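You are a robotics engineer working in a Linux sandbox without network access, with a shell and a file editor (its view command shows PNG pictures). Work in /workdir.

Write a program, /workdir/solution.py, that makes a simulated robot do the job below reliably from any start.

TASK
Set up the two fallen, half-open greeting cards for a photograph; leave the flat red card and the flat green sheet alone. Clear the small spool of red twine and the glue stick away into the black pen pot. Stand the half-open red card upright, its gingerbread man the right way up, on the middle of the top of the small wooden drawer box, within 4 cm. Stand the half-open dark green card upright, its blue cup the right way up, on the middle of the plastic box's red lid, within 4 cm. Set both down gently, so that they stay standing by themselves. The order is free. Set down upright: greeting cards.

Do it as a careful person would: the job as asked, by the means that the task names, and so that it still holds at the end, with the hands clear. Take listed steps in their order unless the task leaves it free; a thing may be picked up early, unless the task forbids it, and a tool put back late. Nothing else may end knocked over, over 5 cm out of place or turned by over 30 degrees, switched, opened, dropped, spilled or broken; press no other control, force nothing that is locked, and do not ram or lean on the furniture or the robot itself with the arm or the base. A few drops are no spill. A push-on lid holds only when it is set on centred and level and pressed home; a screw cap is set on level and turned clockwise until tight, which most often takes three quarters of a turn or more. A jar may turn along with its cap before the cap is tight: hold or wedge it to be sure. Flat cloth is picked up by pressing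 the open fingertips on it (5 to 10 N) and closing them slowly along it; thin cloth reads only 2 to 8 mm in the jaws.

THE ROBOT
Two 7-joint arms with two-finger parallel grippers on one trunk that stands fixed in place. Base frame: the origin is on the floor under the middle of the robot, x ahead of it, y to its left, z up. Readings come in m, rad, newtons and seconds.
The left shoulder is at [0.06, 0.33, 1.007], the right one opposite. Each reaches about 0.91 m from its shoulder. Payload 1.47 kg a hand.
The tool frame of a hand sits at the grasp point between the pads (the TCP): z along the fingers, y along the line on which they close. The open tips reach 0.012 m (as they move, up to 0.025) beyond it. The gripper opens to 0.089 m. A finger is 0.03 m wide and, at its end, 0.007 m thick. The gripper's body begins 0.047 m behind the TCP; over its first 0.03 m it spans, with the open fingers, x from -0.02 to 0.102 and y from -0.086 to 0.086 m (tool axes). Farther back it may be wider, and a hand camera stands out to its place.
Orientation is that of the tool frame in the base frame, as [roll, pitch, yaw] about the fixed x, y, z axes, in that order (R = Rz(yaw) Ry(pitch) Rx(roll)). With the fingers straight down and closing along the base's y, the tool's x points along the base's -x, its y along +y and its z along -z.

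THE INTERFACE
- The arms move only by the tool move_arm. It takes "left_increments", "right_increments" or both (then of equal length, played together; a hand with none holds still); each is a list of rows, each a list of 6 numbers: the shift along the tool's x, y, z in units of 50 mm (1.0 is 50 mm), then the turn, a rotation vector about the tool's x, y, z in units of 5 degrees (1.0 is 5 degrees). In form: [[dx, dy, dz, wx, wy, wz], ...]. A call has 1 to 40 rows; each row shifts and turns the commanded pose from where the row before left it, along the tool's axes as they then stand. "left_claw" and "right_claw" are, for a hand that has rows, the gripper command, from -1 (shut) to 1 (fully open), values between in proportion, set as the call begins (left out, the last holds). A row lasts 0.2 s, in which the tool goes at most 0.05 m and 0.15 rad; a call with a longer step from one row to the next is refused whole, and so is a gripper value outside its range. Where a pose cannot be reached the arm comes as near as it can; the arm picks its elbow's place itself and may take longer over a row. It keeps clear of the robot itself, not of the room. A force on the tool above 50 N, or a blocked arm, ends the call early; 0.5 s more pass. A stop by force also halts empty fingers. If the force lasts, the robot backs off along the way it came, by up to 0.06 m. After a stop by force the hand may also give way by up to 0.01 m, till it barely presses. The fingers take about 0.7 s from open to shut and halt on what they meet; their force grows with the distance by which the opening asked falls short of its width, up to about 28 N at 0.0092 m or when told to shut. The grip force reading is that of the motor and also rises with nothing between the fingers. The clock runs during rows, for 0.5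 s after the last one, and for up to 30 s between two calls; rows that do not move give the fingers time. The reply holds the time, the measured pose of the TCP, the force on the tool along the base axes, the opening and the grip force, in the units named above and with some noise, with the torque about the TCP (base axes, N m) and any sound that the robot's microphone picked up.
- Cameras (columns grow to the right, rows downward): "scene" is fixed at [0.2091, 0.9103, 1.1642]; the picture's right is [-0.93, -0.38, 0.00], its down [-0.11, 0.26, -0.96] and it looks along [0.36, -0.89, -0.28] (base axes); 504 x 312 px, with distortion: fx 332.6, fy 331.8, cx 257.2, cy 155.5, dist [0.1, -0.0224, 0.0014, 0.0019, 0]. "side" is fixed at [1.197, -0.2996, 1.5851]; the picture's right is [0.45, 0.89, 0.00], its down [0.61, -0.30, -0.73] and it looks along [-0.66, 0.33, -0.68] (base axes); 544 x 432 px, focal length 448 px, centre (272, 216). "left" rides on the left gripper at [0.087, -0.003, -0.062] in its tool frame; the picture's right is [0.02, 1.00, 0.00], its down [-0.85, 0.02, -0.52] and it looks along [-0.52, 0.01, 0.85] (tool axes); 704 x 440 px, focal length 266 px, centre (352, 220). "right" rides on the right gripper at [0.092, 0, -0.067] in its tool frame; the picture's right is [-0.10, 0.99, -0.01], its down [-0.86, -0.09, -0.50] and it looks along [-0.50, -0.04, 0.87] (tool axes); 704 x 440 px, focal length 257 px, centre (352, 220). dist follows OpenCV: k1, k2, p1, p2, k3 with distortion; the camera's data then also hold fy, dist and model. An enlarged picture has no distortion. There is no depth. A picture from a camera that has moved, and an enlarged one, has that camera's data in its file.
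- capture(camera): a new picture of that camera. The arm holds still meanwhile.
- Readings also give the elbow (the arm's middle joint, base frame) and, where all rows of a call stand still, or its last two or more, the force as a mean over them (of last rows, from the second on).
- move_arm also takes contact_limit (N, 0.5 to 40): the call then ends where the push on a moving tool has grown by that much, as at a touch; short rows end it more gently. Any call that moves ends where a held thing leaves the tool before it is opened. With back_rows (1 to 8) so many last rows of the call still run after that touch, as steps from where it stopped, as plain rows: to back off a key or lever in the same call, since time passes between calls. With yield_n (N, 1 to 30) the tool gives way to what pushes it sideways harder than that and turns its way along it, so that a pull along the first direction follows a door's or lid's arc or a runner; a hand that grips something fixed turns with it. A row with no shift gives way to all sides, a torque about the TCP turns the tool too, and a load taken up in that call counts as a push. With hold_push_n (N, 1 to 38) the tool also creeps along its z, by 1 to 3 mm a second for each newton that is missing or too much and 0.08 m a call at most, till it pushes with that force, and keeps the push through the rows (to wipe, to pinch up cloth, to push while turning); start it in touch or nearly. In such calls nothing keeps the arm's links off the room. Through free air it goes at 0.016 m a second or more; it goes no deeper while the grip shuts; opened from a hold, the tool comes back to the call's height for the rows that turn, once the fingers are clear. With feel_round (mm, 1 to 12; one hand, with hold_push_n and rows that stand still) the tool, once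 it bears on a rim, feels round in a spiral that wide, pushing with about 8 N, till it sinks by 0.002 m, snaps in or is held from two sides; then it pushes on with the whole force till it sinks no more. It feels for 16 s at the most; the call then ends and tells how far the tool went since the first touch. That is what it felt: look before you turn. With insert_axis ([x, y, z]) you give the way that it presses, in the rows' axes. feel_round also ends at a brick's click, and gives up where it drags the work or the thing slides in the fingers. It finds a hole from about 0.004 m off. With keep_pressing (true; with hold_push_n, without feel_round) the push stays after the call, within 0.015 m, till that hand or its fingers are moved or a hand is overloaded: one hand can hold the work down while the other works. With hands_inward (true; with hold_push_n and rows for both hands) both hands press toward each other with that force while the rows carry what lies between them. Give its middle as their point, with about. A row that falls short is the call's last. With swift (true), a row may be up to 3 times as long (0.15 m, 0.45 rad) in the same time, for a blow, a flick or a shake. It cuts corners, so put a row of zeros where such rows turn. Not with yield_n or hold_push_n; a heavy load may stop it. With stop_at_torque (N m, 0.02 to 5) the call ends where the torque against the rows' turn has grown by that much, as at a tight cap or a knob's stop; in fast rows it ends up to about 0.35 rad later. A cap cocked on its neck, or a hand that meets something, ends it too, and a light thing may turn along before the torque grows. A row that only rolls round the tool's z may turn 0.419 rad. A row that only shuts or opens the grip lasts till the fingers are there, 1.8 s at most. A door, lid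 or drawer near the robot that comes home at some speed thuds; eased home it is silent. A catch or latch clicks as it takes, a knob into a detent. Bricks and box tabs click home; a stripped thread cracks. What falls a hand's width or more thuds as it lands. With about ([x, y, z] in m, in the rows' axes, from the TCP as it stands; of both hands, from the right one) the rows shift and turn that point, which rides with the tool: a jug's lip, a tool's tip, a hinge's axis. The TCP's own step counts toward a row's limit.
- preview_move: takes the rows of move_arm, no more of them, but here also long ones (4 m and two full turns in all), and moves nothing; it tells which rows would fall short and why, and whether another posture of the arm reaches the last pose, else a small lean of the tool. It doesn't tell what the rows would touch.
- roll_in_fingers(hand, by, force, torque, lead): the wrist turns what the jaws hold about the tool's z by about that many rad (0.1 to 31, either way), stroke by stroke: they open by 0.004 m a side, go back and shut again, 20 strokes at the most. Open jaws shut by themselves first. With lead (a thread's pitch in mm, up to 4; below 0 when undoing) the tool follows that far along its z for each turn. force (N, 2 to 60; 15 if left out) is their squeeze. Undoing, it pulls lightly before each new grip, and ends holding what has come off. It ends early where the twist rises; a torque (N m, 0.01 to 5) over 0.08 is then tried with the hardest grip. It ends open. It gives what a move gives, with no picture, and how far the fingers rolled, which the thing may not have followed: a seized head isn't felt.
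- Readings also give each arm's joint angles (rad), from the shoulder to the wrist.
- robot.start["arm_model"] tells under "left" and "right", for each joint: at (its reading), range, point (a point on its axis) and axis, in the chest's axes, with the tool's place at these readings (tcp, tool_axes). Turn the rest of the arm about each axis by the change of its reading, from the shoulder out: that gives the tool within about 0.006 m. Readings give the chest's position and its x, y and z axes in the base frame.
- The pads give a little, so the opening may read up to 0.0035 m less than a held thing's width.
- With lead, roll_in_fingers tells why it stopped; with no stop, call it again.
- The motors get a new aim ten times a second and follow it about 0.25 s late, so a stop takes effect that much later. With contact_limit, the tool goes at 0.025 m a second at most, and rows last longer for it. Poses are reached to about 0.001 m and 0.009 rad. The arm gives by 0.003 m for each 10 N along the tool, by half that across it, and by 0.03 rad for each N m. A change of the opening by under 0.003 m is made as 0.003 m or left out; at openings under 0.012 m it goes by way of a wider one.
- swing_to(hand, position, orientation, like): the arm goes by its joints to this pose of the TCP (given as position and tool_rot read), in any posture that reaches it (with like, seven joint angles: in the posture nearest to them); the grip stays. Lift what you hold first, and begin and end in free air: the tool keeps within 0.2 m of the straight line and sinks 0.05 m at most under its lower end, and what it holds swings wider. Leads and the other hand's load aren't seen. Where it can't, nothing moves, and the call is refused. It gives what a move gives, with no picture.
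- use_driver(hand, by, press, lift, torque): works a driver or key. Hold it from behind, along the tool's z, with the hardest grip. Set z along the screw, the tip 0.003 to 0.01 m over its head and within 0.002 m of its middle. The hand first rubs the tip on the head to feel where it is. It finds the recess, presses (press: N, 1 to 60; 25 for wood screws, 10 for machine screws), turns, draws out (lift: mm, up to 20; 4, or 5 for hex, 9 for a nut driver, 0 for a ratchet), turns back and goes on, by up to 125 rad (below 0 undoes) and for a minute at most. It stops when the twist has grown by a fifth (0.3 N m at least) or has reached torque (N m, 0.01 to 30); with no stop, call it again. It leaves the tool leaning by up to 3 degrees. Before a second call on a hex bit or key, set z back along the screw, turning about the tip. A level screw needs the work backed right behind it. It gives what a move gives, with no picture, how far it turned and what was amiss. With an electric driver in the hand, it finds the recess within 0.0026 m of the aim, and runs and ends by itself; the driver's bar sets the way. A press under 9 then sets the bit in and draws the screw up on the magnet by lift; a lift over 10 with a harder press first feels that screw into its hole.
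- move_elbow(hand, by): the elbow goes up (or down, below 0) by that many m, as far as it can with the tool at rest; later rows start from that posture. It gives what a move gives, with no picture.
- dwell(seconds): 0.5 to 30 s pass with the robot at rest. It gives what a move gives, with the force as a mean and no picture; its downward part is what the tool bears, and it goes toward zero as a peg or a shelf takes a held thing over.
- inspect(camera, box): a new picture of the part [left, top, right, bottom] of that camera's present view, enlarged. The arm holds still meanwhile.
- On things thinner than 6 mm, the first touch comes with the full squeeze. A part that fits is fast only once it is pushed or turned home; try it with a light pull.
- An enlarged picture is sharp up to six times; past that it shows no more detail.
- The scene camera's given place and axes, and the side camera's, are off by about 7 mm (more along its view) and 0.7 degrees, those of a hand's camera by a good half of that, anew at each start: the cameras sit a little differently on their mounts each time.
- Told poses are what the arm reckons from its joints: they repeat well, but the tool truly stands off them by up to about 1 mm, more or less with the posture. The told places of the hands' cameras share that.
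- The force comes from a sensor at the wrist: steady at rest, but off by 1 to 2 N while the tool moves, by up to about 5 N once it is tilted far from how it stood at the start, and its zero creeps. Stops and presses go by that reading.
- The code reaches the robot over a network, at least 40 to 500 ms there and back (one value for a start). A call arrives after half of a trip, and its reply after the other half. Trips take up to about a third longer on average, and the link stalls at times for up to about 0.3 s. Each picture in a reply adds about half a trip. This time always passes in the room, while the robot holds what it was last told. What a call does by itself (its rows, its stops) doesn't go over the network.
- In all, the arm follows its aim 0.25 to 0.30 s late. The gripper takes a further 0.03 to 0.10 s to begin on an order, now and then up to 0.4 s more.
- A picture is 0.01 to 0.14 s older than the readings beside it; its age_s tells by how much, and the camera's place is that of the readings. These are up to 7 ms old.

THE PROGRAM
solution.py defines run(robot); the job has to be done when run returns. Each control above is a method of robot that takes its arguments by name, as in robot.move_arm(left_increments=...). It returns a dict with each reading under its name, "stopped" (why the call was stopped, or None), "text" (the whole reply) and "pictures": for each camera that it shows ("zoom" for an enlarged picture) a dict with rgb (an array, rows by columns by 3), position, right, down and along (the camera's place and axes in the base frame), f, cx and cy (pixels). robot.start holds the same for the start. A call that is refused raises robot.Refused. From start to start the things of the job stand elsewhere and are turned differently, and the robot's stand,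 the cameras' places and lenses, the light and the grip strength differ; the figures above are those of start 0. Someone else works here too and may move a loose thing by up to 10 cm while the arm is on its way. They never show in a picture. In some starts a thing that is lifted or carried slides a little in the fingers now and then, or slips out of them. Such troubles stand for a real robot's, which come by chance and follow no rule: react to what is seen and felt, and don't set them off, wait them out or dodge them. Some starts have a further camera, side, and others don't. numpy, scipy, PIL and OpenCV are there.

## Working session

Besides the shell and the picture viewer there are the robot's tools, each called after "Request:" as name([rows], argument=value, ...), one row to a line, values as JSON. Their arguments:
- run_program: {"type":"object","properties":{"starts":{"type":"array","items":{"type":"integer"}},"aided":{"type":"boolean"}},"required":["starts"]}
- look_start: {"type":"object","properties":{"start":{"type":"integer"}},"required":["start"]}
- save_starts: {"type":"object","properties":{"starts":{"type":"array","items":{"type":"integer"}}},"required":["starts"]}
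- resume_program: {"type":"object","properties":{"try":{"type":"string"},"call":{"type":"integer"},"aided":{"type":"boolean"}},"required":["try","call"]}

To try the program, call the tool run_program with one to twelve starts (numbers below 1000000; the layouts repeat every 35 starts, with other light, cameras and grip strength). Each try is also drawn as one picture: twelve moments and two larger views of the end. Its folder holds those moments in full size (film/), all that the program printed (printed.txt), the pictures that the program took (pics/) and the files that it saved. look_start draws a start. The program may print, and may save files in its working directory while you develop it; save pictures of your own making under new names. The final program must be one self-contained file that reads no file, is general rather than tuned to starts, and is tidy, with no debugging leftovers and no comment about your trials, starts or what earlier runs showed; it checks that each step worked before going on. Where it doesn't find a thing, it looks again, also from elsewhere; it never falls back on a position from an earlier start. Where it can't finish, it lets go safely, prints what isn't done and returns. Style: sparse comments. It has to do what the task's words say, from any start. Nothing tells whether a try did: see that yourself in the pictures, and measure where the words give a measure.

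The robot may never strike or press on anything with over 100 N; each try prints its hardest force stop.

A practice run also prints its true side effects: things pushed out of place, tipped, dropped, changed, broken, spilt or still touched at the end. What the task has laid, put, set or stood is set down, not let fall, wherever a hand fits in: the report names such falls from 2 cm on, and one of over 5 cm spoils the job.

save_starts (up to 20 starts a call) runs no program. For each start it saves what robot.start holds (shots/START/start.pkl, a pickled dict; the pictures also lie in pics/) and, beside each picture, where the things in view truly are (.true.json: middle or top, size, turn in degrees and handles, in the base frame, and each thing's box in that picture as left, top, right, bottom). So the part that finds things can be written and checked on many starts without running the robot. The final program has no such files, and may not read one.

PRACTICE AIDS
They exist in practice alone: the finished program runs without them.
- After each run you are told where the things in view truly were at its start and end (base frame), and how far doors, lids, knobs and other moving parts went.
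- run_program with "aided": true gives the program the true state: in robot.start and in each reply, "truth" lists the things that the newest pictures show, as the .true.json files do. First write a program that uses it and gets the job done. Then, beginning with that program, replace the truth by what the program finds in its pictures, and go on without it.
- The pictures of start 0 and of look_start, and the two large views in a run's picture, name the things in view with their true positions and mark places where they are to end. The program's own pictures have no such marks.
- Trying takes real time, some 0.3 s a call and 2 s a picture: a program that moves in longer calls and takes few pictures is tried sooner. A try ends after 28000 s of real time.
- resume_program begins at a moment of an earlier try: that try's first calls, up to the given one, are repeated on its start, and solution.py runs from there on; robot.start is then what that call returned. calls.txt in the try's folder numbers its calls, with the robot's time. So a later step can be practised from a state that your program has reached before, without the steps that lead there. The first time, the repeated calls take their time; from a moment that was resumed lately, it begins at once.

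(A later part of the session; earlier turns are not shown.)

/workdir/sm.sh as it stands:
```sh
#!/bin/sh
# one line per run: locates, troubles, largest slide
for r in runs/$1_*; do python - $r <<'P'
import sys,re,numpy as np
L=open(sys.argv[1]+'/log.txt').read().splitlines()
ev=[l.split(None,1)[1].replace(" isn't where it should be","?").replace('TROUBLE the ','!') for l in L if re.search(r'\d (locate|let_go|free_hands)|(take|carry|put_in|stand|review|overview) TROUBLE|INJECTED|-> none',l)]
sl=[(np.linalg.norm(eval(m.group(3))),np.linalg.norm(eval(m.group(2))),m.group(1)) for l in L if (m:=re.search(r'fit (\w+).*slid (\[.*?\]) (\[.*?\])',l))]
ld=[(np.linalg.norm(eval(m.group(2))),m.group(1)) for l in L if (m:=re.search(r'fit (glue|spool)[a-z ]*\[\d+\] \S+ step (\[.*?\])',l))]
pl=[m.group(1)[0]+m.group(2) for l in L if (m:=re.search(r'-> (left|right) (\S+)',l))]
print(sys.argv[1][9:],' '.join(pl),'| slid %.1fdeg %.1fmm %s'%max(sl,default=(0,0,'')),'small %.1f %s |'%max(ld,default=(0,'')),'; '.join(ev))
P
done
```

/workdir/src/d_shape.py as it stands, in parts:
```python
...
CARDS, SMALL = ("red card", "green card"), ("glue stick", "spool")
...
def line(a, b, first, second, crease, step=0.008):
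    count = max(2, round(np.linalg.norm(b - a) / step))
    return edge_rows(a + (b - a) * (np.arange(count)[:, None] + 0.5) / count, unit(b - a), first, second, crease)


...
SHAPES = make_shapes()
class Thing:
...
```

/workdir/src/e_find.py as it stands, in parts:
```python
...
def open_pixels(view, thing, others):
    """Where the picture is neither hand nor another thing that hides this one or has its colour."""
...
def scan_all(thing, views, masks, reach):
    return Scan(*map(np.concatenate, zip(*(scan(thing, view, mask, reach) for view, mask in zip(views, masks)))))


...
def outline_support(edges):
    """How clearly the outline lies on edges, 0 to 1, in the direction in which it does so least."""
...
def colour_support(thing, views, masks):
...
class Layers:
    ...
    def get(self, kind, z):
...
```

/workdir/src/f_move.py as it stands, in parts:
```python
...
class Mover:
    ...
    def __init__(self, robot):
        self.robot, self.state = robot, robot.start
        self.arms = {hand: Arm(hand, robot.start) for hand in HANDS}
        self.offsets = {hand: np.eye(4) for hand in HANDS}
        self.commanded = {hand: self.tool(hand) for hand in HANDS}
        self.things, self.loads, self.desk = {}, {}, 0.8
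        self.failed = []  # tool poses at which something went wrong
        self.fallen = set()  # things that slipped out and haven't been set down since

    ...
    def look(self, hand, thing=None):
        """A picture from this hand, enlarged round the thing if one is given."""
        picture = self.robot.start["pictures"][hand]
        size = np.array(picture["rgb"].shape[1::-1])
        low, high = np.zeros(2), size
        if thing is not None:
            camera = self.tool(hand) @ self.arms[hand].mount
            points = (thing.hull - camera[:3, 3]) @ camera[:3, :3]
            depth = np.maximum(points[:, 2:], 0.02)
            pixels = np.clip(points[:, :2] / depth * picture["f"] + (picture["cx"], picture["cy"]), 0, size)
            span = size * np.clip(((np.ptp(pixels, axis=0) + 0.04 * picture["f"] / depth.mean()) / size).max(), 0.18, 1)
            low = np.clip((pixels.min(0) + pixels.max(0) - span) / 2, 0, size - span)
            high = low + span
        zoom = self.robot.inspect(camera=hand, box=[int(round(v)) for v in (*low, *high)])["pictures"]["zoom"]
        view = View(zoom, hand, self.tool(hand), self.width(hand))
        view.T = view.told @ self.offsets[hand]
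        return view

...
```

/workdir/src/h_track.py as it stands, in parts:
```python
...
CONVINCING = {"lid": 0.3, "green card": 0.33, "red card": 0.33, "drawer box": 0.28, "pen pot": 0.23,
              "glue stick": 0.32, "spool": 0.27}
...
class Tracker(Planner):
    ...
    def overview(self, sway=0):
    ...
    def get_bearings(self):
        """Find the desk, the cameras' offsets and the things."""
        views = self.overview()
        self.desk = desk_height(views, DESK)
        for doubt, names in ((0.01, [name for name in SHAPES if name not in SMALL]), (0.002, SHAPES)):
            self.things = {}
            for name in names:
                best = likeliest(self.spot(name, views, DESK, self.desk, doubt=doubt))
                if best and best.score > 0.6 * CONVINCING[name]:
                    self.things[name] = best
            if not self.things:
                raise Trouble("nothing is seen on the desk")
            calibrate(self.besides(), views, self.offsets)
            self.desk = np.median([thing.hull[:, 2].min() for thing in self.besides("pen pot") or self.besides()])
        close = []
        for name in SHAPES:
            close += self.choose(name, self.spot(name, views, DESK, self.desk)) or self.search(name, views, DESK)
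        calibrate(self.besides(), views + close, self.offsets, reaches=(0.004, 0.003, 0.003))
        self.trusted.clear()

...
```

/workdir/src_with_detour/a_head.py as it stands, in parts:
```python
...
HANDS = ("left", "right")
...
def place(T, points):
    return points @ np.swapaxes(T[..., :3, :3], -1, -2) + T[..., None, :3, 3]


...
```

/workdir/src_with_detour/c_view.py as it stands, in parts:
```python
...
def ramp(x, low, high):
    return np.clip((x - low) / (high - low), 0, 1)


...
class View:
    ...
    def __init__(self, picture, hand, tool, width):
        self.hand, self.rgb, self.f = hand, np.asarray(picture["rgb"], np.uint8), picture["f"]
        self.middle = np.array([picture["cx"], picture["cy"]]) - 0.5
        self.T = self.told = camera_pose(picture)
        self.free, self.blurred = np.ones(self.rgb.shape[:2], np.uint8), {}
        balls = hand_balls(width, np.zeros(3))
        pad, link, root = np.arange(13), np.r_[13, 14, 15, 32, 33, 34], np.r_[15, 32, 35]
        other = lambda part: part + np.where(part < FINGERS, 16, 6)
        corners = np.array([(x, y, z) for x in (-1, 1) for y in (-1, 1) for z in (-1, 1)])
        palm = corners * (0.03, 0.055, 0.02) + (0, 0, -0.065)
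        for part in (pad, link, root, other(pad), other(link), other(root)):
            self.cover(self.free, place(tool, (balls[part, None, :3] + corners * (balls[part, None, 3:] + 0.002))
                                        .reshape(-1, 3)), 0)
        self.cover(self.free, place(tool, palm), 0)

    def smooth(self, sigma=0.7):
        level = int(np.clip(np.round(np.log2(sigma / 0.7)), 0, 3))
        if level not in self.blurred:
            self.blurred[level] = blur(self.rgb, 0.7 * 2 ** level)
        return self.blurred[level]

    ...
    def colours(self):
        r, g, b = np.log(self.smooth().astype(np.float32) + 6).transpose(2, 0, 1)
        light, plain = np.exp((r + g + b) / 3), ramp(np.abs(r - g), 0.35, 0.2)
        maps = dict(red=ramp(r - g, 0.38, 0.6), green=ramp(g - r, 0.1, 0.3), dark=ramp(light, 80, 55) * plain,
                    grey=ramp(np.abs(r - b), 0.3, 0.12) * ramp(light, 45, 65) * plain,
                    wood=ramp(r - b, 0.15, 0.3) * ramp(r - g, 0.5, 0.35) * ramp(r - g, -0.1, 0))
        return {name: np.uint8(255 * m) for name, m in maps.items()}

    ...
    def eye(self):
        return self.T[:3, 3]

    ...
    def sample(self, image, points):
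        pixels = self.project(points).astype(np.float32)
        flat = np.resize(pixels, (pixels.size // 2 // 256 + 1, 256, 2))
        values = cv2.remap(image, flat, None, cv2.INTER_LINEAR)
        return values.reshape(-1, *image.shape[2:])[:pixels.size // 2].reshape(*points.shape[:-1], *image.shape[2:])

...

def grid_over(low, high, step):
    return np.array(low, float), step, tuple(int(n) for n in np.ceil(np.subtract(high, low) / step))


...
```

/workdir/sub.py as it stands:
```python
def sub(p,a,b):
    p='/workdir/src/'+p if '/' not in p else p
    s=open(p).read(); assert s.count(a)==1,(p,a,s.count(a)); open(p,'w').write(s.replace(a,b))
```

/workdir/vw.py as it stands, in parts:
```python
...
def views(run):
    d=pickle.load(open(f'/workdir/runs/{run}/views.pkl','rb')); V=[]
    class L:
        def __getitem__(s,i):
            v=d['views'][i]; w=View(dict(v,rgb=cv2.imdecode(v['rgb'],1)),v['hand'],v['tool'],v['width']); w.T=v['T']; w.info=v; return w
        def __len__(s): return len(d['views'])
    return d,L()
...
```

```bash
cd /workdir && ./sm.sh 027 | cut -c1-330; grep -n -E 'choose|search|-> ' runs/027_start106/log.txt | head -40 | cut -c1-200
```

```text
start100 r0.3 r2.1 r4.9 r1.2 | slid 0.8deg 2.7mm red small 1.0 spool | 
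start101 l1.0 l2.8 r3.1 r1.2 | slid 1.0deg 2.2mm red small 1.2 spool | locate spool
start102 l0.6 l2.2 r1.4 r1.4 r1.3 r1.1 | slid 1.6deg 1.6mm red small 1.3 spool | take !red card?; locate red card; take !red card?
start103 l1.1 l3.5 r1.3 r1.2 | slid 1.5deg 1.0mm green small 1.0 glue | 
start104 l0.4 l2.3 r1.3 r1.1 r1.1 | slid 10.8deg 14.0mm red small 1.2 glue | take !green card?; locate green card
start105 l0.6 l2.5 r1.6 r1.2 | slid 4.3deg 4.8mm green small 1.3 spool | 
start106 r6.9 r1.2 r1.2 l4.4 | slid 3.1deg 3.5mm red small 1.0 spool | take !green card?; locate green card; put_in !left arm stopped: stopped in row 13 (left hand): the held thing left the tool; the commanded pose is now the measured one; locate spool
start107 l1.0 l7.3 l2.3 r2.7 l2.9 r1.2 | slid 2.8deg 5.4mm red small 2.6 glue | take !left arm stopped: stopped in row 6 (left hand): the held thing left the tool; the commanded pose is now the measured one; locate glue stick; take !red card?
start108 l0.8 l2.6 r2.1 r1.2 r1.2 | slid 0.9deg 2.0mm red small 1.0 glue | take !green card?; locate green card
start109 l1.2 l3.6 l2.2 r1.5 | slid 1.3deg 3.3mm red small 1.4 glue | locate spool
start110 l0.8 l2.7 l1.8 r3.9 | slid 0.5deg 1.1mm green small 1.1 spool | 
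start111 l0.7 l2.3 r1.9 r1.2 r1.2 | slid 2.2deg 3.1mm green small 0.5 spool | take !red card?; locate red card
17:  41.8 choose lid
21:  64.3  -> lid 0.47 [ 0.54 -0.19  0.79] lid 0.10 [0.81 0.6  0.79] lid 0.10 [0.79 0.64 0.79] taken cpu 0.4
22:  64.3 choose green card
28:  69.7  -> gre 0.49 [ 0.5  -0.43  0.77] gre 0.00 [ 0.45 -0.2   0.78] gre 0.00 [ 0.53 -0.19  0.77] taken cpu 0.4
29:  69.7 choose red card
35:  76.7  -> red 0.53 [ 0.59 -0.02  0.79] red 0.16 [ 0.63 -0.05  0.78] red 0.10 [ 0.62 -0.    0.78] taken cpu 0.4
36:  76.7 choose drawer box
40:  84.1  -> dra 0.37 [ 0.77 -0.23  0.82] dra 0.14 [ 0.78 -0.27  0.82] dra 0.13 [ 0.72 -0.23  0.82] taken cpu 0.4
41:  84.1 choose pen pot
46:  94.3  -> pen 0.48 [0.87 0.04 0.81] pen 0.12 [0.93 0.45 0.81] pen 0.09 [0.99 0.45 0.81] taken cpu 0.4
47:  94.3 choose glue stick
54: 104.2  -> glu 0.32 [0.53 0.03 0.81] glu 0.10 [0.89 0.03 0.81] glu 0.08 [0.72 0.01 0.81] cpu 0.8
55: 104.2 search glue stick
56: 104.2 choose glue stick
66: 125.6  -> glu 0.33 [0.53 0.03 0.81] glu 0.18 [0.92 0.03 0.78] glu 0.15 [0.91 0.07 0.78] cpu 1.1
67: 125.6 choose spool
77: 139.6  -> spo 0.17 [0.93 0.63 0.77] spo 0.16 [0.88 0.15 0.77] spo 0.10 [0.88 0.7  0.77] cpu 1.1
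78: 139.6 search spool
79: 139.6 choose spool
90: 158.6  -> spo 0.16 [0.93 0.62 0.78] spo 0.16 [0.93 0.62 0.78] spo 0.13 [0.88 0.35 0.78] cpu 1.0
91: 158.6  -> desk 0.7587 lid [543.3, -193.4, 792.1] green card [503.5, -434.6, 772.2] red card [591.9, -22.9, 789.9] drawer box [773.4, -228.9, 821.9] pen pot [869.2, 43.6, 813.2] cpu 47.7
93: 158.6  -> right 6.9 tilt 26 steeper 38 cpu 1.0
138: 211.2  -> right 1.2 tilt 62 steeper 0 cpu 1.2
164: 235.0 search green card
181: 235.0 choose green card
196: 241.7  -> gre 0.45 [ 0.47 -0.38  0.77] gre 0.43 [ 0.47 -0.38  0.77] gre 0.20 [ 0.47 -0.39  0.77] taken cpu 0.6
198: 241.7  -> right 1.2 tilt 62 steeper 0 cpu 1.3
255: 328.0 search glue stick
256: 328.0 choose glue stick
268: 357.5  -> glu 0.36 [0.53 0.03 0.81] glu 0.15 [0.07 0.27 0.77] glu 0.14 [ 0.74 -0.34  0.77] cpu 1.0
269: 357.5 search spool
270: 357.5 choose spool
275: 370.7  -> spo 0.39 [0.66 0.02 0.78] spo 0.14 [0.92 0.61 0.78] spo 0.14 [0.88 0.35 0.78] taken cpu 0.3
277: 370.7  -> left 4.4 tilt 14 steeper 0 cpu 1.0
318: 418.5 search spool
319: 418.5 choose spool
326: 424.4  -> spo 0.42 [0.86 0.04 0.78] spo 0.42 [0.86 0.04 0.78] spo 0.15 [0.86 0.02 0.78] taken cpu 0.3
331: 432.9 search glue stick
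332: 432.9 choose glue stick
354: 468.5  -> glu 0.22 [0.13 0.3  0.78] glu 0.19 [0.53 0.03 0.81] glu 0.14 [0.12 0.29 0.81] cpu 1.3
```

View /workdir/runs/027_start106/film.png

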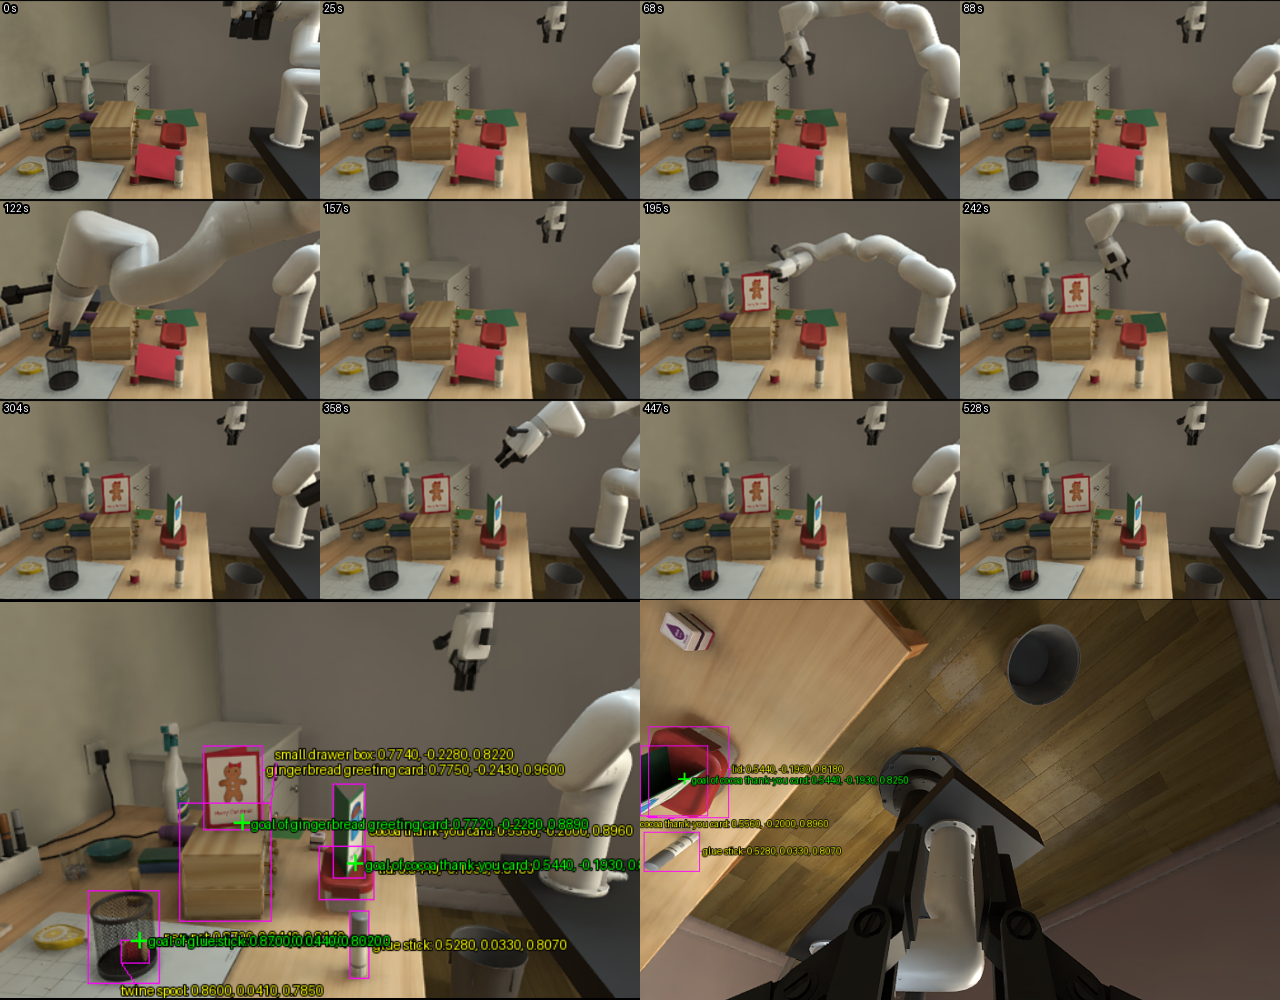

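```bash
cd /workdir && grep -E 'fit glue' runs/027_start106/log.txt | cut -c1-120 | awk 'NR<=12 || /\] 0\.[4-9]/' | head -24; cat vw.py zz.py; sed -n 296,318p runs/027_start106/log.txt | cut -c1-200
```

```text
 100.3   fit glue stick [22, 23] 0.68/0.15 step [-0.2, -0.3, -0.1] [0.0, 0.0, 1.5]
 104.2   fit glue stick [24, 25] 0.25/0.04 step [8.9, 7.0, 1.8] [0.4, 0.2, 0.1]
 117.5   fit glue stick [26, 27] 0.68/0.17 step [-0.4, -0.9, -1.1] [0.0, -0.0, 0.1]
 121.8   fit glue stick [28, 29] 0.20/0.00 step [0.6, -0.4, -0.1] [0.3, 0.0, -0.3]
 125.6   fit glue stick [30, 31] 0.14/0.00 step [-0.2, -0.0, -0.1] [0.2, 0.2, -0.8]
 343.6   fit glue stick [85, 86] 0.69/0.16 step [-0.5, -0.2, -0.9] [-0.0, 0.0, 0.8]
 349.7   fit glue stick [87, 88] 0.18/0.10 step [-7.1, 8.0, 0.2] [0.0, -0.5, 0.2]
 357.5   fit glue stick [89, 90] 0.12/0.00 step [0.2, -0.4, -0.0] [-0.1, -0.0, 0.4]
 447.4   fit glue stick [110, 111] 0.18/0.10 step [-1.3, -0.7, 0.1] [0.0, -0.1, 1.3]
 457.9   fit glue stick [112, 113] 0.43/0.17 step [0.4, 0.2, -0.1] [0.0, 0.0, -0.0]
 468.5   fit glue stick [114, 115] 0.11/0.00 step [-0.2, 0.2, 0.0] [0.0, 0.0, 0.0]
from dev import *
def views(run):
    d=pickle.load(open(f'/workdir/runs/{run}/views.pkl','rb')); V=[]
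    class L:
        def __getitem__(s,i):
            v=d['views'][i]; w=View(dict(v,rgb=cv2.imdecode(v['rgb'],1)),v['hand'],v['tool'],v['width']); w.T=v['T']; w.info=v; return w
        def __len__(s): return len(d['views'])
    return d,L()
if __name__=='__main__':
    ims=[]
    for a in sys.argv[1:]:
        run,ns=a.split(':'); d,V=views(run)
        for n in map(int,ns.split(',')):
            v=V[n]; th=[Thing(f[0],f[3]) for f in d['fits'] if n in f[1]]
            im=draw(v,th); im[v.free==0]=im[v.free==0]//2+np.uint8([0,40,0]); cv2.putText(im,'%s %d %s'%(run[4:],n,' '.join('%.2f'%f[4] for f in d['fits'] if n in f[1])),(5,25),0,0.8,(0,255,255),2); ims.append(im)
    mont(ims,'v/a.png',3 if len(ims)!=4 else 2,0.75 if len(ims)>4 else 1)
# python zz.py RUN:name:after_view ... : the closest view of a thing's true place, cropped
from vw import *
ims=[]
for a in sys.argv[1:]:
    run,name,n0,n1=a.split(':'); d,V=views(run); name=[n for n in NAMES if n.startswith(name)][0]; C=[]
    for n in range(int(n0),min(int(n1),len(V))):
        v=d['views'][n]; t=v['truth'].get(NAMES[name])
        if not t: continue
        c=(np.array(t['centre'])-v['T'][:3,3])@v['T'][:3,:3]; u=c[:2]/c[2]*v['f']+(v['cx'],v['cy'])
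        if c[2]>0 and 30<u[0]<674 and 30<u[1]<330: C.append((v['f']/c[2],n,u,t))
    for s,n,u,t in sorted(C,key=lambda c:-c[0])[:2]:
        r=s*(0.13 if name in CARDS else 0.08); k=160/r
        im=cv2.warpAffine(V[n].rgb[...,::-1],np.array([[k,0,160-k*u[0]],[0,k,160-k*u[1]]]),(320,320),flags=cv2.INTER_CUBIC)
        cv2.putText(im,'%s %d t%s'%(run[4:],n,t.get('tilt')),(3,18),0,0.6,(0,255,255),2); ims.append(im)
    print(a,t)
mont(ims,'v/a.png',4 if len(ims)<=8 else 6,1 if len(ims)<=8 else 0.8)
 390.3 check_load left
 390.3   fit spool [97] 0.64/0.64 step [-0.2, 0.1, 0.1] [0.1, 0.2, -0.0]
 390.3 confirm left pen pot
 390.3   fit pen pot [98] 0.00/0.00 step [0.1, -0.1, 0.0] [0.0, 0.0, 0.0]
 390.3    mv l 4   [778.2, 75.9, 991.2] F [0.9, -0.3, -1.3] w 0.0317  []
 392.2   fit pen pot [99] 0.59/0.59 step [0.0, 0.3, 0.0] [-0.0, 0.0, -0.0]
 392.2    mv l 4   [863.2, 45.5, 992.5] F [0.9, -0.4, -0.8] w 0.0317  []
 394.6 put_in left
 394.6    mv l 1   [862.2, 45.3, 992.1] F [0.7, -0.3, -1.1] w 0.0317  []
 395.5    mv l 29  2.5 [860.5, 45.4, 877.2] F [0.7, 0.0, -0.7] w 0.0317  []
 402.0    mv l 13  2.5 [861.0, 46.0, 862.8] F [0.7, -0.1, -0.4] w 0.0 stopped in row 13 (left hand): the held thing left the tool; the commanded pose is now the measured one []
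 404.9 put_in TROUBLE the left arm stopped: stopped in row 13 (left hand): the held thing left the tool; the commanded pose is now the measured one
 404.9    mv l 6   [862.7, 46.4, 989.6] F [0.9, -0.1, -0.8] w 0.0  []
 406.7 review spool
 406.7    sw l [787.5, 68.2, 1038.2] dq 0.02 w 0.0 
 408.2    sw l [730.1, -1.5, 1007.7] dq 0.01 w 0.0 
 410.7   fit spool [100, 101] 0.17/0.13 step [-1.1, -0.3, -0.1] [0.6, -0.2, -0.0]
 410.7 locate spool
 410.7    sw l [680.0, -39.0, 1010.5] dq 0.01 w 0.0 
 412.5    sw l [761.2, 189.3, 1030.4] dq 0.02 w 0.0 
 416.1    sw l [620.4, 100.4, 952.1] dq 0.02 w 0.0 
 418.5   fit spool [102, 103, 104] 0.13/0.04 step [-0.2, 0.7, -0.1] [-0.0, -0.1, 0.0]
 418.5 search spool
```

```bash
cd /workdir && python vw.py 027_start106:22,23,85,86 && cat > t30.py <<'E'
# colour statistics of the stick's cap and of its surroundings, per run
from vw import *
import os
for run in sorted(os.listdir('runs')):
    if not any(run.startswith(a) for a in sys.argv[1:]) or not os.path.exists(f'runs/{run}/views.pkl'): continue
    d,V=views(run)
    F=[f for f in d['fits'] if f[0]=='glue stick' and len(f[1])==2]
    if not F: continue
    f=F[0]; t=Thing(f[0],f[3]); line=''
    for n in f[1]:
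        v=V[n]; L=np.log(v.smooth().astype(np.float32)+6)
        for k in (0,1):
            c=v.sample(L,place(t.T,t.shape.skin[k][1])); m=np.median(c,0)
            line+=' %s rb%5.2f rg%5.2f L%3d'%('|cap' if k==0 else 'bg',m[0]-m[2],m[0]-m[1],np.exp(m.mean()))
    O=[V[i] for i in range(12) if d['views'][i]['hand']==v.hand]
    P=np.vstack([np.log(o.smooth()[::4,::4][o.free[::4,::4]>0]+6.) for o in O]); P=P[(P.mean(1)>np.log(50))&(P.max(1)<np.log(250))]
    print(run[2:],v.hand[0],'%.2f'%f[4],line[:56],'| rb pct',np.round(np.percentile(P[:,0]-P[:,2],[5,15,50]),2))
E
timeout 500 python t30.py 027 024
```

```text
4_start35 l 0.59  |cap rb 0.33 rg 0.18 L 63 bg rb 0.43 rg 0.13 L159 |cap  | rb pct [0.07 0.17 0.44]
4_start37 l 0.72  |cap rb 0.29 rg 0.18 L 86 bg rb 0.25 rg 0.15 L163 |cap  | rb pct [-0.04  0.06  0.39]
4_start39 l 0.55  |cap rb 0.17 rg 0.11 L 89 bg rb 0.63 rg 0.12 L110 |cap  | rb pct [0.03 0.14 0.57]
4_start46 l 0.32  |cap rb 0.41 rg 0.16 L 61 bg rb 0.40 rg 0.08 L132 |cap  | rb pct [0.11 0.25 0.48]
4_start47 l 0.65  |cap rb 0.12 rg 0.03 L 73 bg rb 0.41 rg 0.08 L129 |cap  | rb pct [-0.02  0.08  0.37]
4_start50 l 0.59  |cap rb 0.05 rg-0.05 L110 bg rb 0.27 rg 0.06 L111 |cap  | rb pct [-0.04  0.06  0.32]
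4_start51 l 0.63  |cap rb 0.07 rg 0.04 L 71 bg rb 0.27 rg 0.13 L128 |cap  | rb pct [-0.13  0.01  0.29]
4_start53 l 0.65  |cap rb 0.11 rg 0.05 L 79 bg rb 0.38 rg 0.05 L101 |cap  | rb pct [-0.06  0.06  0.32]
4_start55 l 0.62  |cap rb 0.19 rg 0.06 L 81 bg rb 0.51 rg 0.13 L 72 |cap  | rb pct [-0.02  0.1   0.37]
4_start56 l 0.62  |cap rb 0.02 rg 0.02 L 75 bg rb 0.33 rg 0.08 L100 |cap  | rb pct [-0.11  0.01  0.23]
4_start57 l 0.57  |cap rb 0.29 rg 0.08 L 73 bg rb 0.50 rg 0.07 L157 |cap  | rb pct [0.08 0.17 0.53]
4_start66 l 0.58  |cap rb 0.24 rg 0.17 L 74 bg rb 0.46 rg 0.12 L141 |cap  | rb pct [0.   0.1  0.45]
7_start100 r 0.65  |cap rb 0.10 rg-0.00 L 93 bg rb 0.40 rg 0.04 L110 |cap  | rb pct [0.02 0.15 0.39]
7_start101 l 0.63  |cap rb 0.12 rg 0.10 L 79 bg rb 0.36 rg 0.17 L127 |cap  | rb pct [-0.05  0.07  0.3 ]
7_start102 l 0.51  |cap rb 0.13 rg 0.07 L 81 bg rb 0.29 rg 0.19 L 92 |cap  | rb pct [-0.07  0.06  0.29]
7_start103 l 0.64  |cap rb 0.02 rg 0.02 L 79 bg rb 0.47 rg 0.15 L107 |cap  | rb pct [-0.08  0.04  0.44]
7_start104 l 0.70  |cap rb 0.03 rg-0.02 L 94 bg rb 0.42 rg 0.12 L109 |cap  | rb pct [-0.1   0.    0.34]
7_start105 l 0.56  |cap rb-0.01 rg-0.06 L 63 bg rb 0.23 rg-0.01 L119 |cap  | rb pct [-0.17 -0.05  0.2 ]
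7_start106 l 0.15  |cap rb 0.36 rg 0.18 L 95 bg rb 0.72 rg 0.33 L133 |cap  | rb pct [0.25 0.38 0.69]
7_start107 l 0.51  |cap rb 0.17 rg 0.16 L 76 bg rb 0.50 rg 0.25 L108 |cap  | rb pct [0.07 0.18 0.46]
7_start108 l 0.57  |cap rb 0.17 rg 0.12 L103 bg rb 0.40 rg 0.20 L121 |cap  | rb pct [0.06 0.19 0.38]
7_start109 l 0.64  |cap rb 0.07 rg 0.05 L 96 bg rb 0.37 rg 0.24 L139 |cap  | rb pct [0.01 0.13 0.37]
7_start110 l 0.52  |cap rb 0.35 rg 0.14 L 66 bg rb 0.34 rg 0.17 L 32 |cap  | rb pct [0.02 0.13 0.34]
7_start111 l 0.41  |cap rb 0.22 rg 0.17 L 67 bg rb 0.40 rg 0.16 L112 |cap  | rb pct [-0.03  0.07  0.38]
```

View /workdir/v/a.png

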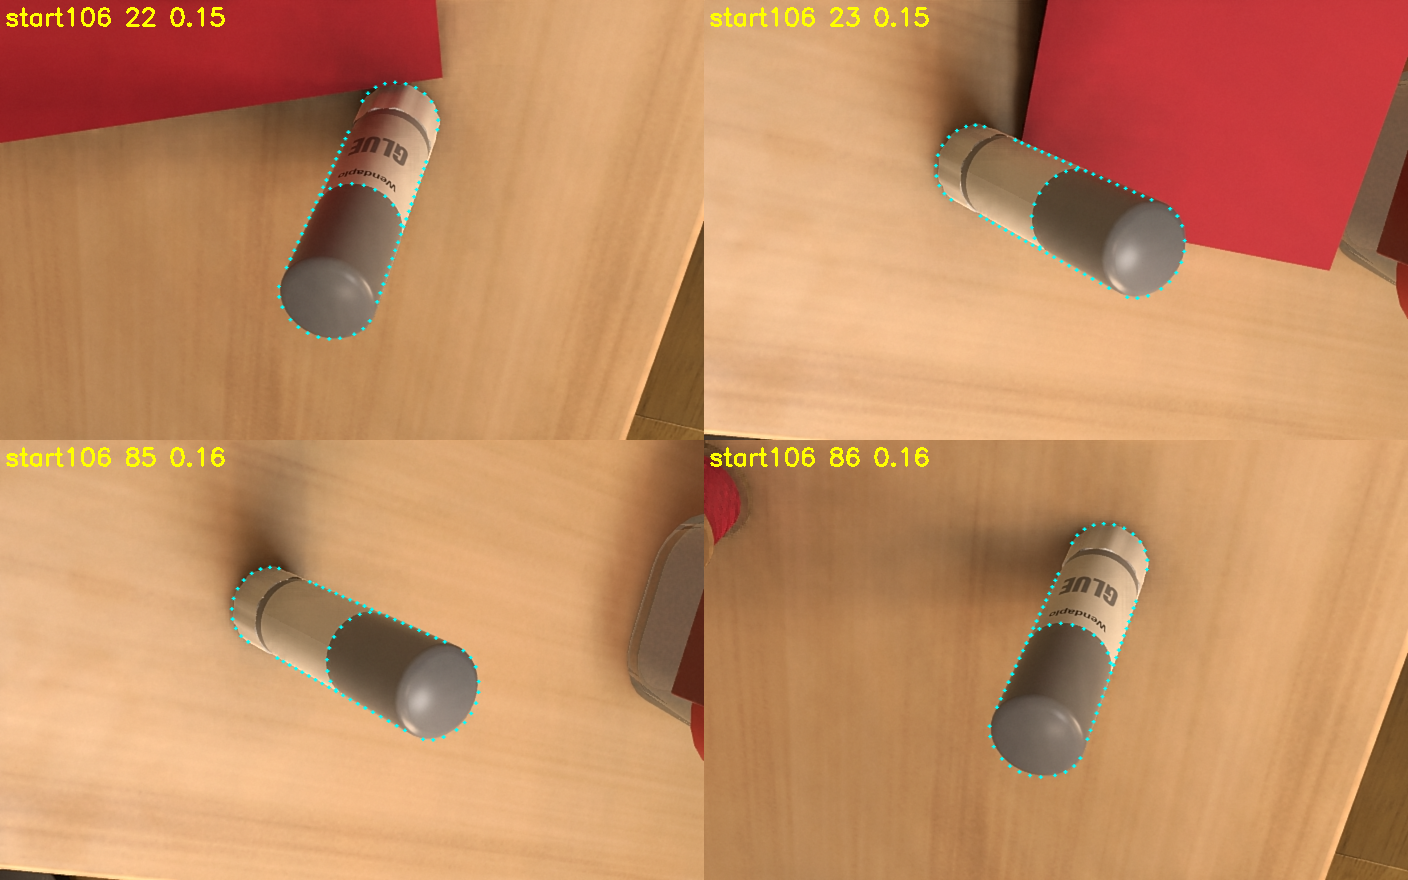

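```bash
cd /workdir && cat > t31.py <<'E'
from vw import *
import os
rows=[]; seen=set()
for run in sorted(os.listdir('runs'),reverse=True):
    s=run.split('_')[1]
    if s in seen or not os.path.exists(f'runs/{run}/views.pkl'): continue
    try:
        d,V=views(run)
        if len(V)<40 or 'things' not in d['views'][0]: continue
    except Exception: continue
    seen.add(s); st={}
    for h in HANDS:
        O=[V[i] for i in range(12) if d['views'][i]['hand']==h and d['views'][i]['what'] is None]
        P=np.vstack([np.log(o.smooth()[::4,::4][o.free[::4,::4]>0]+6.) for o in O]); L=np.median(P.mean(1))
        P=P[(P.mean(1)>np.log(50))&(P.max(1)<np.log(250))]
        C=np.c_[P[:,0]-P[:,2],P[:,0]-P[:,1]]
        Fg=np.vstack([np.log(o.smooth(2)[::4,::4][o.free[::4,::4]==0]+6.) for o in O]); Fg=Fg[Fg.mean(1)<np.log(45)]
        lo,hi=np.percentile(C[:,0],[5,25]); N=C[(C[:,0]>lo)&(C[:,0]<hi)]
        st[h]=dict(med=np.median(C,0),p15=np.percentile(C,15,0),neu=np.median(N,0),fing=np.median(np.c_[Fg[:,0]-Fg[:,2],Fg[:,0]-Fg[:,1]],0),mean=C.mean(0),q=np.percentile(C,[15,30,50,70],0).mean(0),L=L)
    for name in SHAPES:
        F=[f for f in d['fits'] if f[0]==name and len(f[1])==2 and f[4]>0.14]
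        if not F: continue
        f=F[0]; t=Thing(name,f[3])
        c=np.vstack([V[n].sample(np.log(V[n].smooth().astype(np.float32)+6),place(t.T,t.shape.skin[0][1])) for n in f[1]]); c=c[c.min(1)>1]
        if name=='spool': c=c[np.argsort(c[:,1]-c[:,0])[:len(c)//3]]
        m=np.median(np.c_[c[:,0]-c[:,2],c[:,0]-c[:,1],c.mean(1)],0)
        rows.append((run,name,m,st[V[f[1][0]].hand]))
pickle.dump(rows,open('/tmp/cast.pkl','wb')); print(len(seen))
for name in SHAPES:
    R=[r for r in rows if r[1]==name]; M=np.array([r[2] for r in R])
    print('%-10s'%name,'mean',np.round(M.mean(0),2),'sd',np.round(M.std(0),3),*['%s %s'%(k,np.round((M[:,:2]-np.array([r[3][k] for r in R])).std(0),3)) for k in ('med','p15','neu','fing','mean','q')],'L %.2f'%(M[:,2]-[r[3]['L'] for r in R]).std())
for k in ('med','p15','neu','fing','mean','q','L'):
    A=np.array([r[3][k] for r in rows]); print(k,np.round(A.mean(0),3),np.round(A.std(0),3),np.round(A.min(0),2),np.round(A.max(0),2))
E
timeout 570 python t31.py
```

```text
41
lid        mean [0.96 0.9  4.26] sd [0.177 0.099 0.121] med [0.147 0.095] p15 [0.15  0.087] neu [0.15  0.086] fing [0.145 0.086] mean [0.139 0.085] q [0.146 0.089] L 0.09
green card mean [-0.19 -0.49  4.29] sd [0.076 0.054 0.138] med [0.082 0.055] p15 [0.047 0.04 ] neu [0.047 0.04 ] fing [0.058 0.044] mean [0.07  0.049] q [0.061 0.046] L 0.08
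red card   mean [0.99 1.14 4.34] sd [0.149 0.088 0.095] med [0.125 0.079] p15 [0.13  0.077] neu [0.13  0.076] fing [0.126 0.075] mean [0.118 0.074] q [0.121 0.076] L 0.09
drawer box mean [0.59 0.2  4.68] sd [0.1   0.048 0.122] med [0.078 0.038] p15 [0.067 0.021] neu [0.067 0.02 ] fing [0.065 0.021] mean [0.065 0.024] q [0.065 0.025] L 0.10
pen pot    mean [0.1  0.04 3.65] sd [0.105 0.066 0.121] med [0.073 0.036] p15 [0.041 0.022] neu [0.041 0.023] fing [0.049 0.022] mean [0.059 0.026] q [0.052 0.023] L 0.11
glue stick mean [0.16 0.07 4.39] sd [0.111 0.062 0.143] med [0.083 0.039] p15 [0.059 0.023] neu [0.059 0.024] fing [0.054 0.024] mean [0.066 0.029] q [0.067 0.028] L 0.14
spool      mean [1.25 1.31 3.61] sd [0.213 0.115 0.205] med [0.18  0.106] p15 [0.186 0.101] neu [0.185 0.099] fing [0.173 0.101] mean [0.175 0.103] q [0.177 0.103] L 0.21
med [0.375 0.12 ] [0.1   0.054] [ 0.19 -0.02] [0.69 0.29]
p15 [0.104 0.029] [0.078 0.051] [-0.06 -0.12] [0.38 0.17]
neu [0.104 0.033] [0.078 0.052] [-0.06 -0.11] [0.38 0.17]
fing [0.19  0.075] [0.097 0.057] [-0.04 -0.09] [0.5  0.24]
mean [0.361 0.147] [0.095 0.052] [0.16 0.02] [0.66 0.3 ]
q [0.284 0.097] [0.086 0.049] [ 0.1  -0.04] [0.59 0.25]
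L 4.609 0.099 4.35 4.83
```

```bash
cd /workdir && cp -r src src_before_wb && python - <<'E'
from sub import sub
sub('c_view.py','''        self.free, self.blurred = np.ones(self.rgb.shape[:2], np.uint8), {}
''','''        self.free, self.blurred, self.cast = np.ones(self.rgb.shape[:2], np.uint8), {}, 0
''')
sub('c_view.py','''        r, g, b = np.log(self.smooth().astype(np.float32) + 6).transpose(2, 0, 1)
        light, plain = np.exp((r + g + b) / 3), ramp(np.abs(r - g), 0.35, 0.2)
        maps = dict(red=ramp(r - g, 0.38, 0.6), green=ramp(g - r, 0.1, 0.3), dark=ramp(light, 80, 55) * plain,
                    grey=ramp(np.abs(r - b), 0.3, 0.12) * ramp(light, 45, 65) * plain,
                    wood=ramp(r - b, 0.15, 0.3) * ramp(r - g, 0.5, 0.35) * ramp(r - g, -0.1, 0))
''','''        r, g, b = (np.log(self.smooth() + np.float32(6)) - self.cast).transpose(2, 0, 1)
        light, plain = np.exp((r + g + b) / 3), ramp(np.abs(r - g), 0.32, 0.17)
        maps = dict(red=ramp(r - g, 0.35, 0.57), green=ramp(g - r, 0.13, 0.33), dark=ramp(light, 80, 55) * plain,
                    grey=ramp(np.abs(r - b), 0.27, 0.12) * ramp(light, 42, 60) * plain,
                    wood=ramp(r - b, 0.05, 0.2) * ramp(r - g, 0.47, 0.32) * ramp(r - g, -0.13, -0.03))
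''')
sub('c_view.py','''def grid_over(''','''def colour_cast(views):
    """A camera's tint and brightness, as logarithms. The least warm parts of the room are taken to be grey."""
    pixels = np.log(np.vstack([view.smooth()[view.free > 0][::7] for view in views]) + 6.0)
    clear = pixels[(pixels.mean(1) > np.log(50)) & (pixels.max(1) < np.log(250))]
    tint = np.percentile(clear - clear[:, :1], 85, axis=0)
    return np.float32(tint - tint.mean() + np.median(pixels.mean(1)) - np.log(100))


def grid_over(''')
sub('f_move.py','''        self.offsets = {hand: np.eye(4) for hand in HANDS}
''','''        self.offsets, self.casts = dict.fromkeys(HANDS, np.eye(4)), dict.fromkeys(HANDS, 0)
''')
sub('f_move.py','''        view.T = view.told @ self.offsets[hand]
''','''        view.T, view.cast = view.told @ self.offsets[hand], self.casts[hand]
''')
sub('h_track.py','''        """Find the desk, the cameras' offsets and the things."""
        views = self.overview()
''','''        """Find the cameras' colour casts and offsets, the desk and the things."""
        views = self.overview()
        self.casts = {hand: colour_cast([view for view in views if view.hand == hand] or views) for hand in HANDS}
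        for view in views:
            view.cast = self.casts[view.hand]
''')
E
cat > t32.py <<'E'
# re-score the recorded two-view fits with the white balance: true ones against false ones
from vw import *
import os
seen=set(); R=[]
for run in sorted(os.listdir('runs'),reverse=True):
    if run[:3] not in sys.argv[1:]: continue
    d,V=views(run); D=d['views']
    casts={h:colour_cast([V[i] for i in range(12) if D[i]['hand']==h and D[i]['what'] is None]) for h in HANDS}
    best={}
    for f in d['fits']:
        if len(f[1])==2 and f[4]>=best.get(tuple(f[1]),[0]*5)[4]: best[tuple(f[1])]=f
    for f in best.values():
        vs=[V[n] for n in f[1]]
        for v in vs: v.cast=casts[v.hand]
        t=Thing(f[0],f[3]); others=[Thing(n,T) for n,T in vs[-1].info['things'].items() if n!=f[0]]
        masks=[open_pixels(v,t,others) for v in vs]
        s=outline_support(scan_all(t,vs,masks,0.005)); R.append((f[0],f[4],s*colour_support(t,vs,masks),s,run,f[1]))
for name in SHAPES:
    th=CONVINCING[name]+0.09*(name in CARDS); X=sorted([r for r in R if r[0]==name],key=lambda r:r[2])
    print(name,'threshold %.2f'%th)
    print('  below',*['%.2f>%.2f/%.2f(%s:%d)'%(r[1],r[2],r[3],r[4][1:3]+'_'+r[4][9:],r[5][0]) for r in [r for r in X if r[2]<th][-4:]])
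    print('  above',*['%.2f>%.2f/%.2f(%s:%d)'%(r[1],r[2],r[3],r[4][1:3]+'_'+r[4][9:],r[5][0]) for r in [r for r in X if r[2]>=th][:5]])
E
timeout 570 python t32.py 024 025 026 027
```

```text
lid threshold 0.30
  below
  above 0.39>0.39/0.39(24_51:12) 0.43>0.43/0.43(24_66:12) 0.43>0.43/0.43(24_47:12) 0.44>0.44/0.44(27_111:12) 0.44>0.44/0.44(25_34:12)
green card threshold 0.42
  below 0.04>0.04/0.06(25_27:58) 0.04>0.04/0.10(27_104:54) 0.06>0.06/0.07(27_106:56) 0.07>0.07/0.07(26_17:80)
  above 0.37>0.43/0.49(25_32:111) 0.49>0.49/0.49(24_37:65) 0.54>0.54/0.54(26_13:82) 0.57>0.57/0.57(25_34:74) 0.61>0.61/0.61(24_51:64)
red card threshold 0.42
  below 0.11>0.11/0.11(25_25:87) 0.28>0.28/0.28(25_27:90) 0.30>0.30/0.30(25_27:88) 0.37>0.37/0.37(25_27:92)
  above 0.61>0.61/0.61(27_111:58) 0.62>0.62/0.62(24_46:54) 0.62>0.62/0.62(27_106:52) 0.62>0.62/0.62(24_56:60) 0.63>0.63/0.63(25_25:102)
drawer box threshold 0.28
  below 0.17>0.17/0.17(24_56:20) 0.27>0.27/0.27(24_56:18)
  above 0.29>0.29/0.29(25_34:18) 0.29>0.29/0.29(24_56:22) 0.30>0.30/0.30(26_1:18) 0.33>0.33/0.33(27_106:18) 0.34>0.34/0.34(24_37:18)
pen pot threshold 0.23
  below
  above 0.30>0.30/0.30(27_110:20) 0.30>0.30/0.30(24_37:20) 0.30>0.30/0.31(27_109:20) 0.32>0.32/0.33(24_46:20) 0.33>0.33/0.33(24_39:20)
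glue stick threshold 0.32
  below 0.17>0.18/0.39(25_24:146) 0.04>0.19/0.25(27_106:24) 0.23>0.23/0.30(26_17:32) 0.30>0.30/0.34(26_1:47)
  above 0.17>0.36/0.43(27_106:112) 0.41>0.39/0.49(26_1:119) 0.41>0.42/0.54(27_102:32) 0.33>0.42/0.69(25_32:28) 0.41>0.43/0.47(25_24:22)
spool threshold 0.27
  below 0.13>0.17/0.24(27_106:34) 0.19>0.19/0.29(26_1:156) 0.20>0.20/0.30(26_1:24) 0.25>0.26/0.52(24_39:45)
  above 0.32>0.32/0.53(27_103:40) 0.37>0.36/0.52(24_66:45) 0.39>0.39/0.47(27_101:45) 0.41>0.41/0.69(27_111:40) 0.42>0.42/0.47(25_25:43)
```

```bash
cd /workdir && python vw.py 024_start56:18,19 027_start106:112,113 025_start32:28,29; grep -h -E 'fit drawer box \[[0-9]+\] ' runs/02[4-7]*/log.txt | awk '{print $6}' | cut -d/ -f1 | sort | uniq -c | tr '\n' ' ' | tr -s ' '; echo; grep -h -E -e '-> dra' runs/02[4-7]*/log.txt | sed -E 's/\[[^]]*\]//g' | awk '{print $4,$6}' | sort | tr '\n' ';'
```

```text
 1 0.36 1 0.39 1 0.41 3 0.42 1 0.46 1 0.48 2 0.49 1 0.50 3 0.51 1 0.52 1 0.53 2 0.54 1 0.55 1 0.57 1 0.60 2 0.61 3 0.62 2 0.65 1 0.66 1 0.67 1 0.68 1 0.69 1 0.71 
0.34 0.14;0.35 0.13;0.35 0.17;0.36 0.12;0.36 0.17;0.37 0.12;0.37 0.14;0.37 0.14;0.37 0.15;0.37 0.17;0.37 0.20;0.37 0.22;0.38 0.16;0.38 0.16;0.38 0.17;0.38 0.18;0.38 0.19;0.39 0.14;0.39 0.15;0.39 0.16;0.40 0.15;0.40 0.16;0.40 0.18;0.41 0.13;0.41 0.17;0.41 0.18;0.41 0.19;0.41 0.20;0.42 0.16;0.42 0.16;0.42 0.17;0.43 0.17;0.44 0.19;0.44 0.19;0.45 0.16;0.45 0.18;
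```

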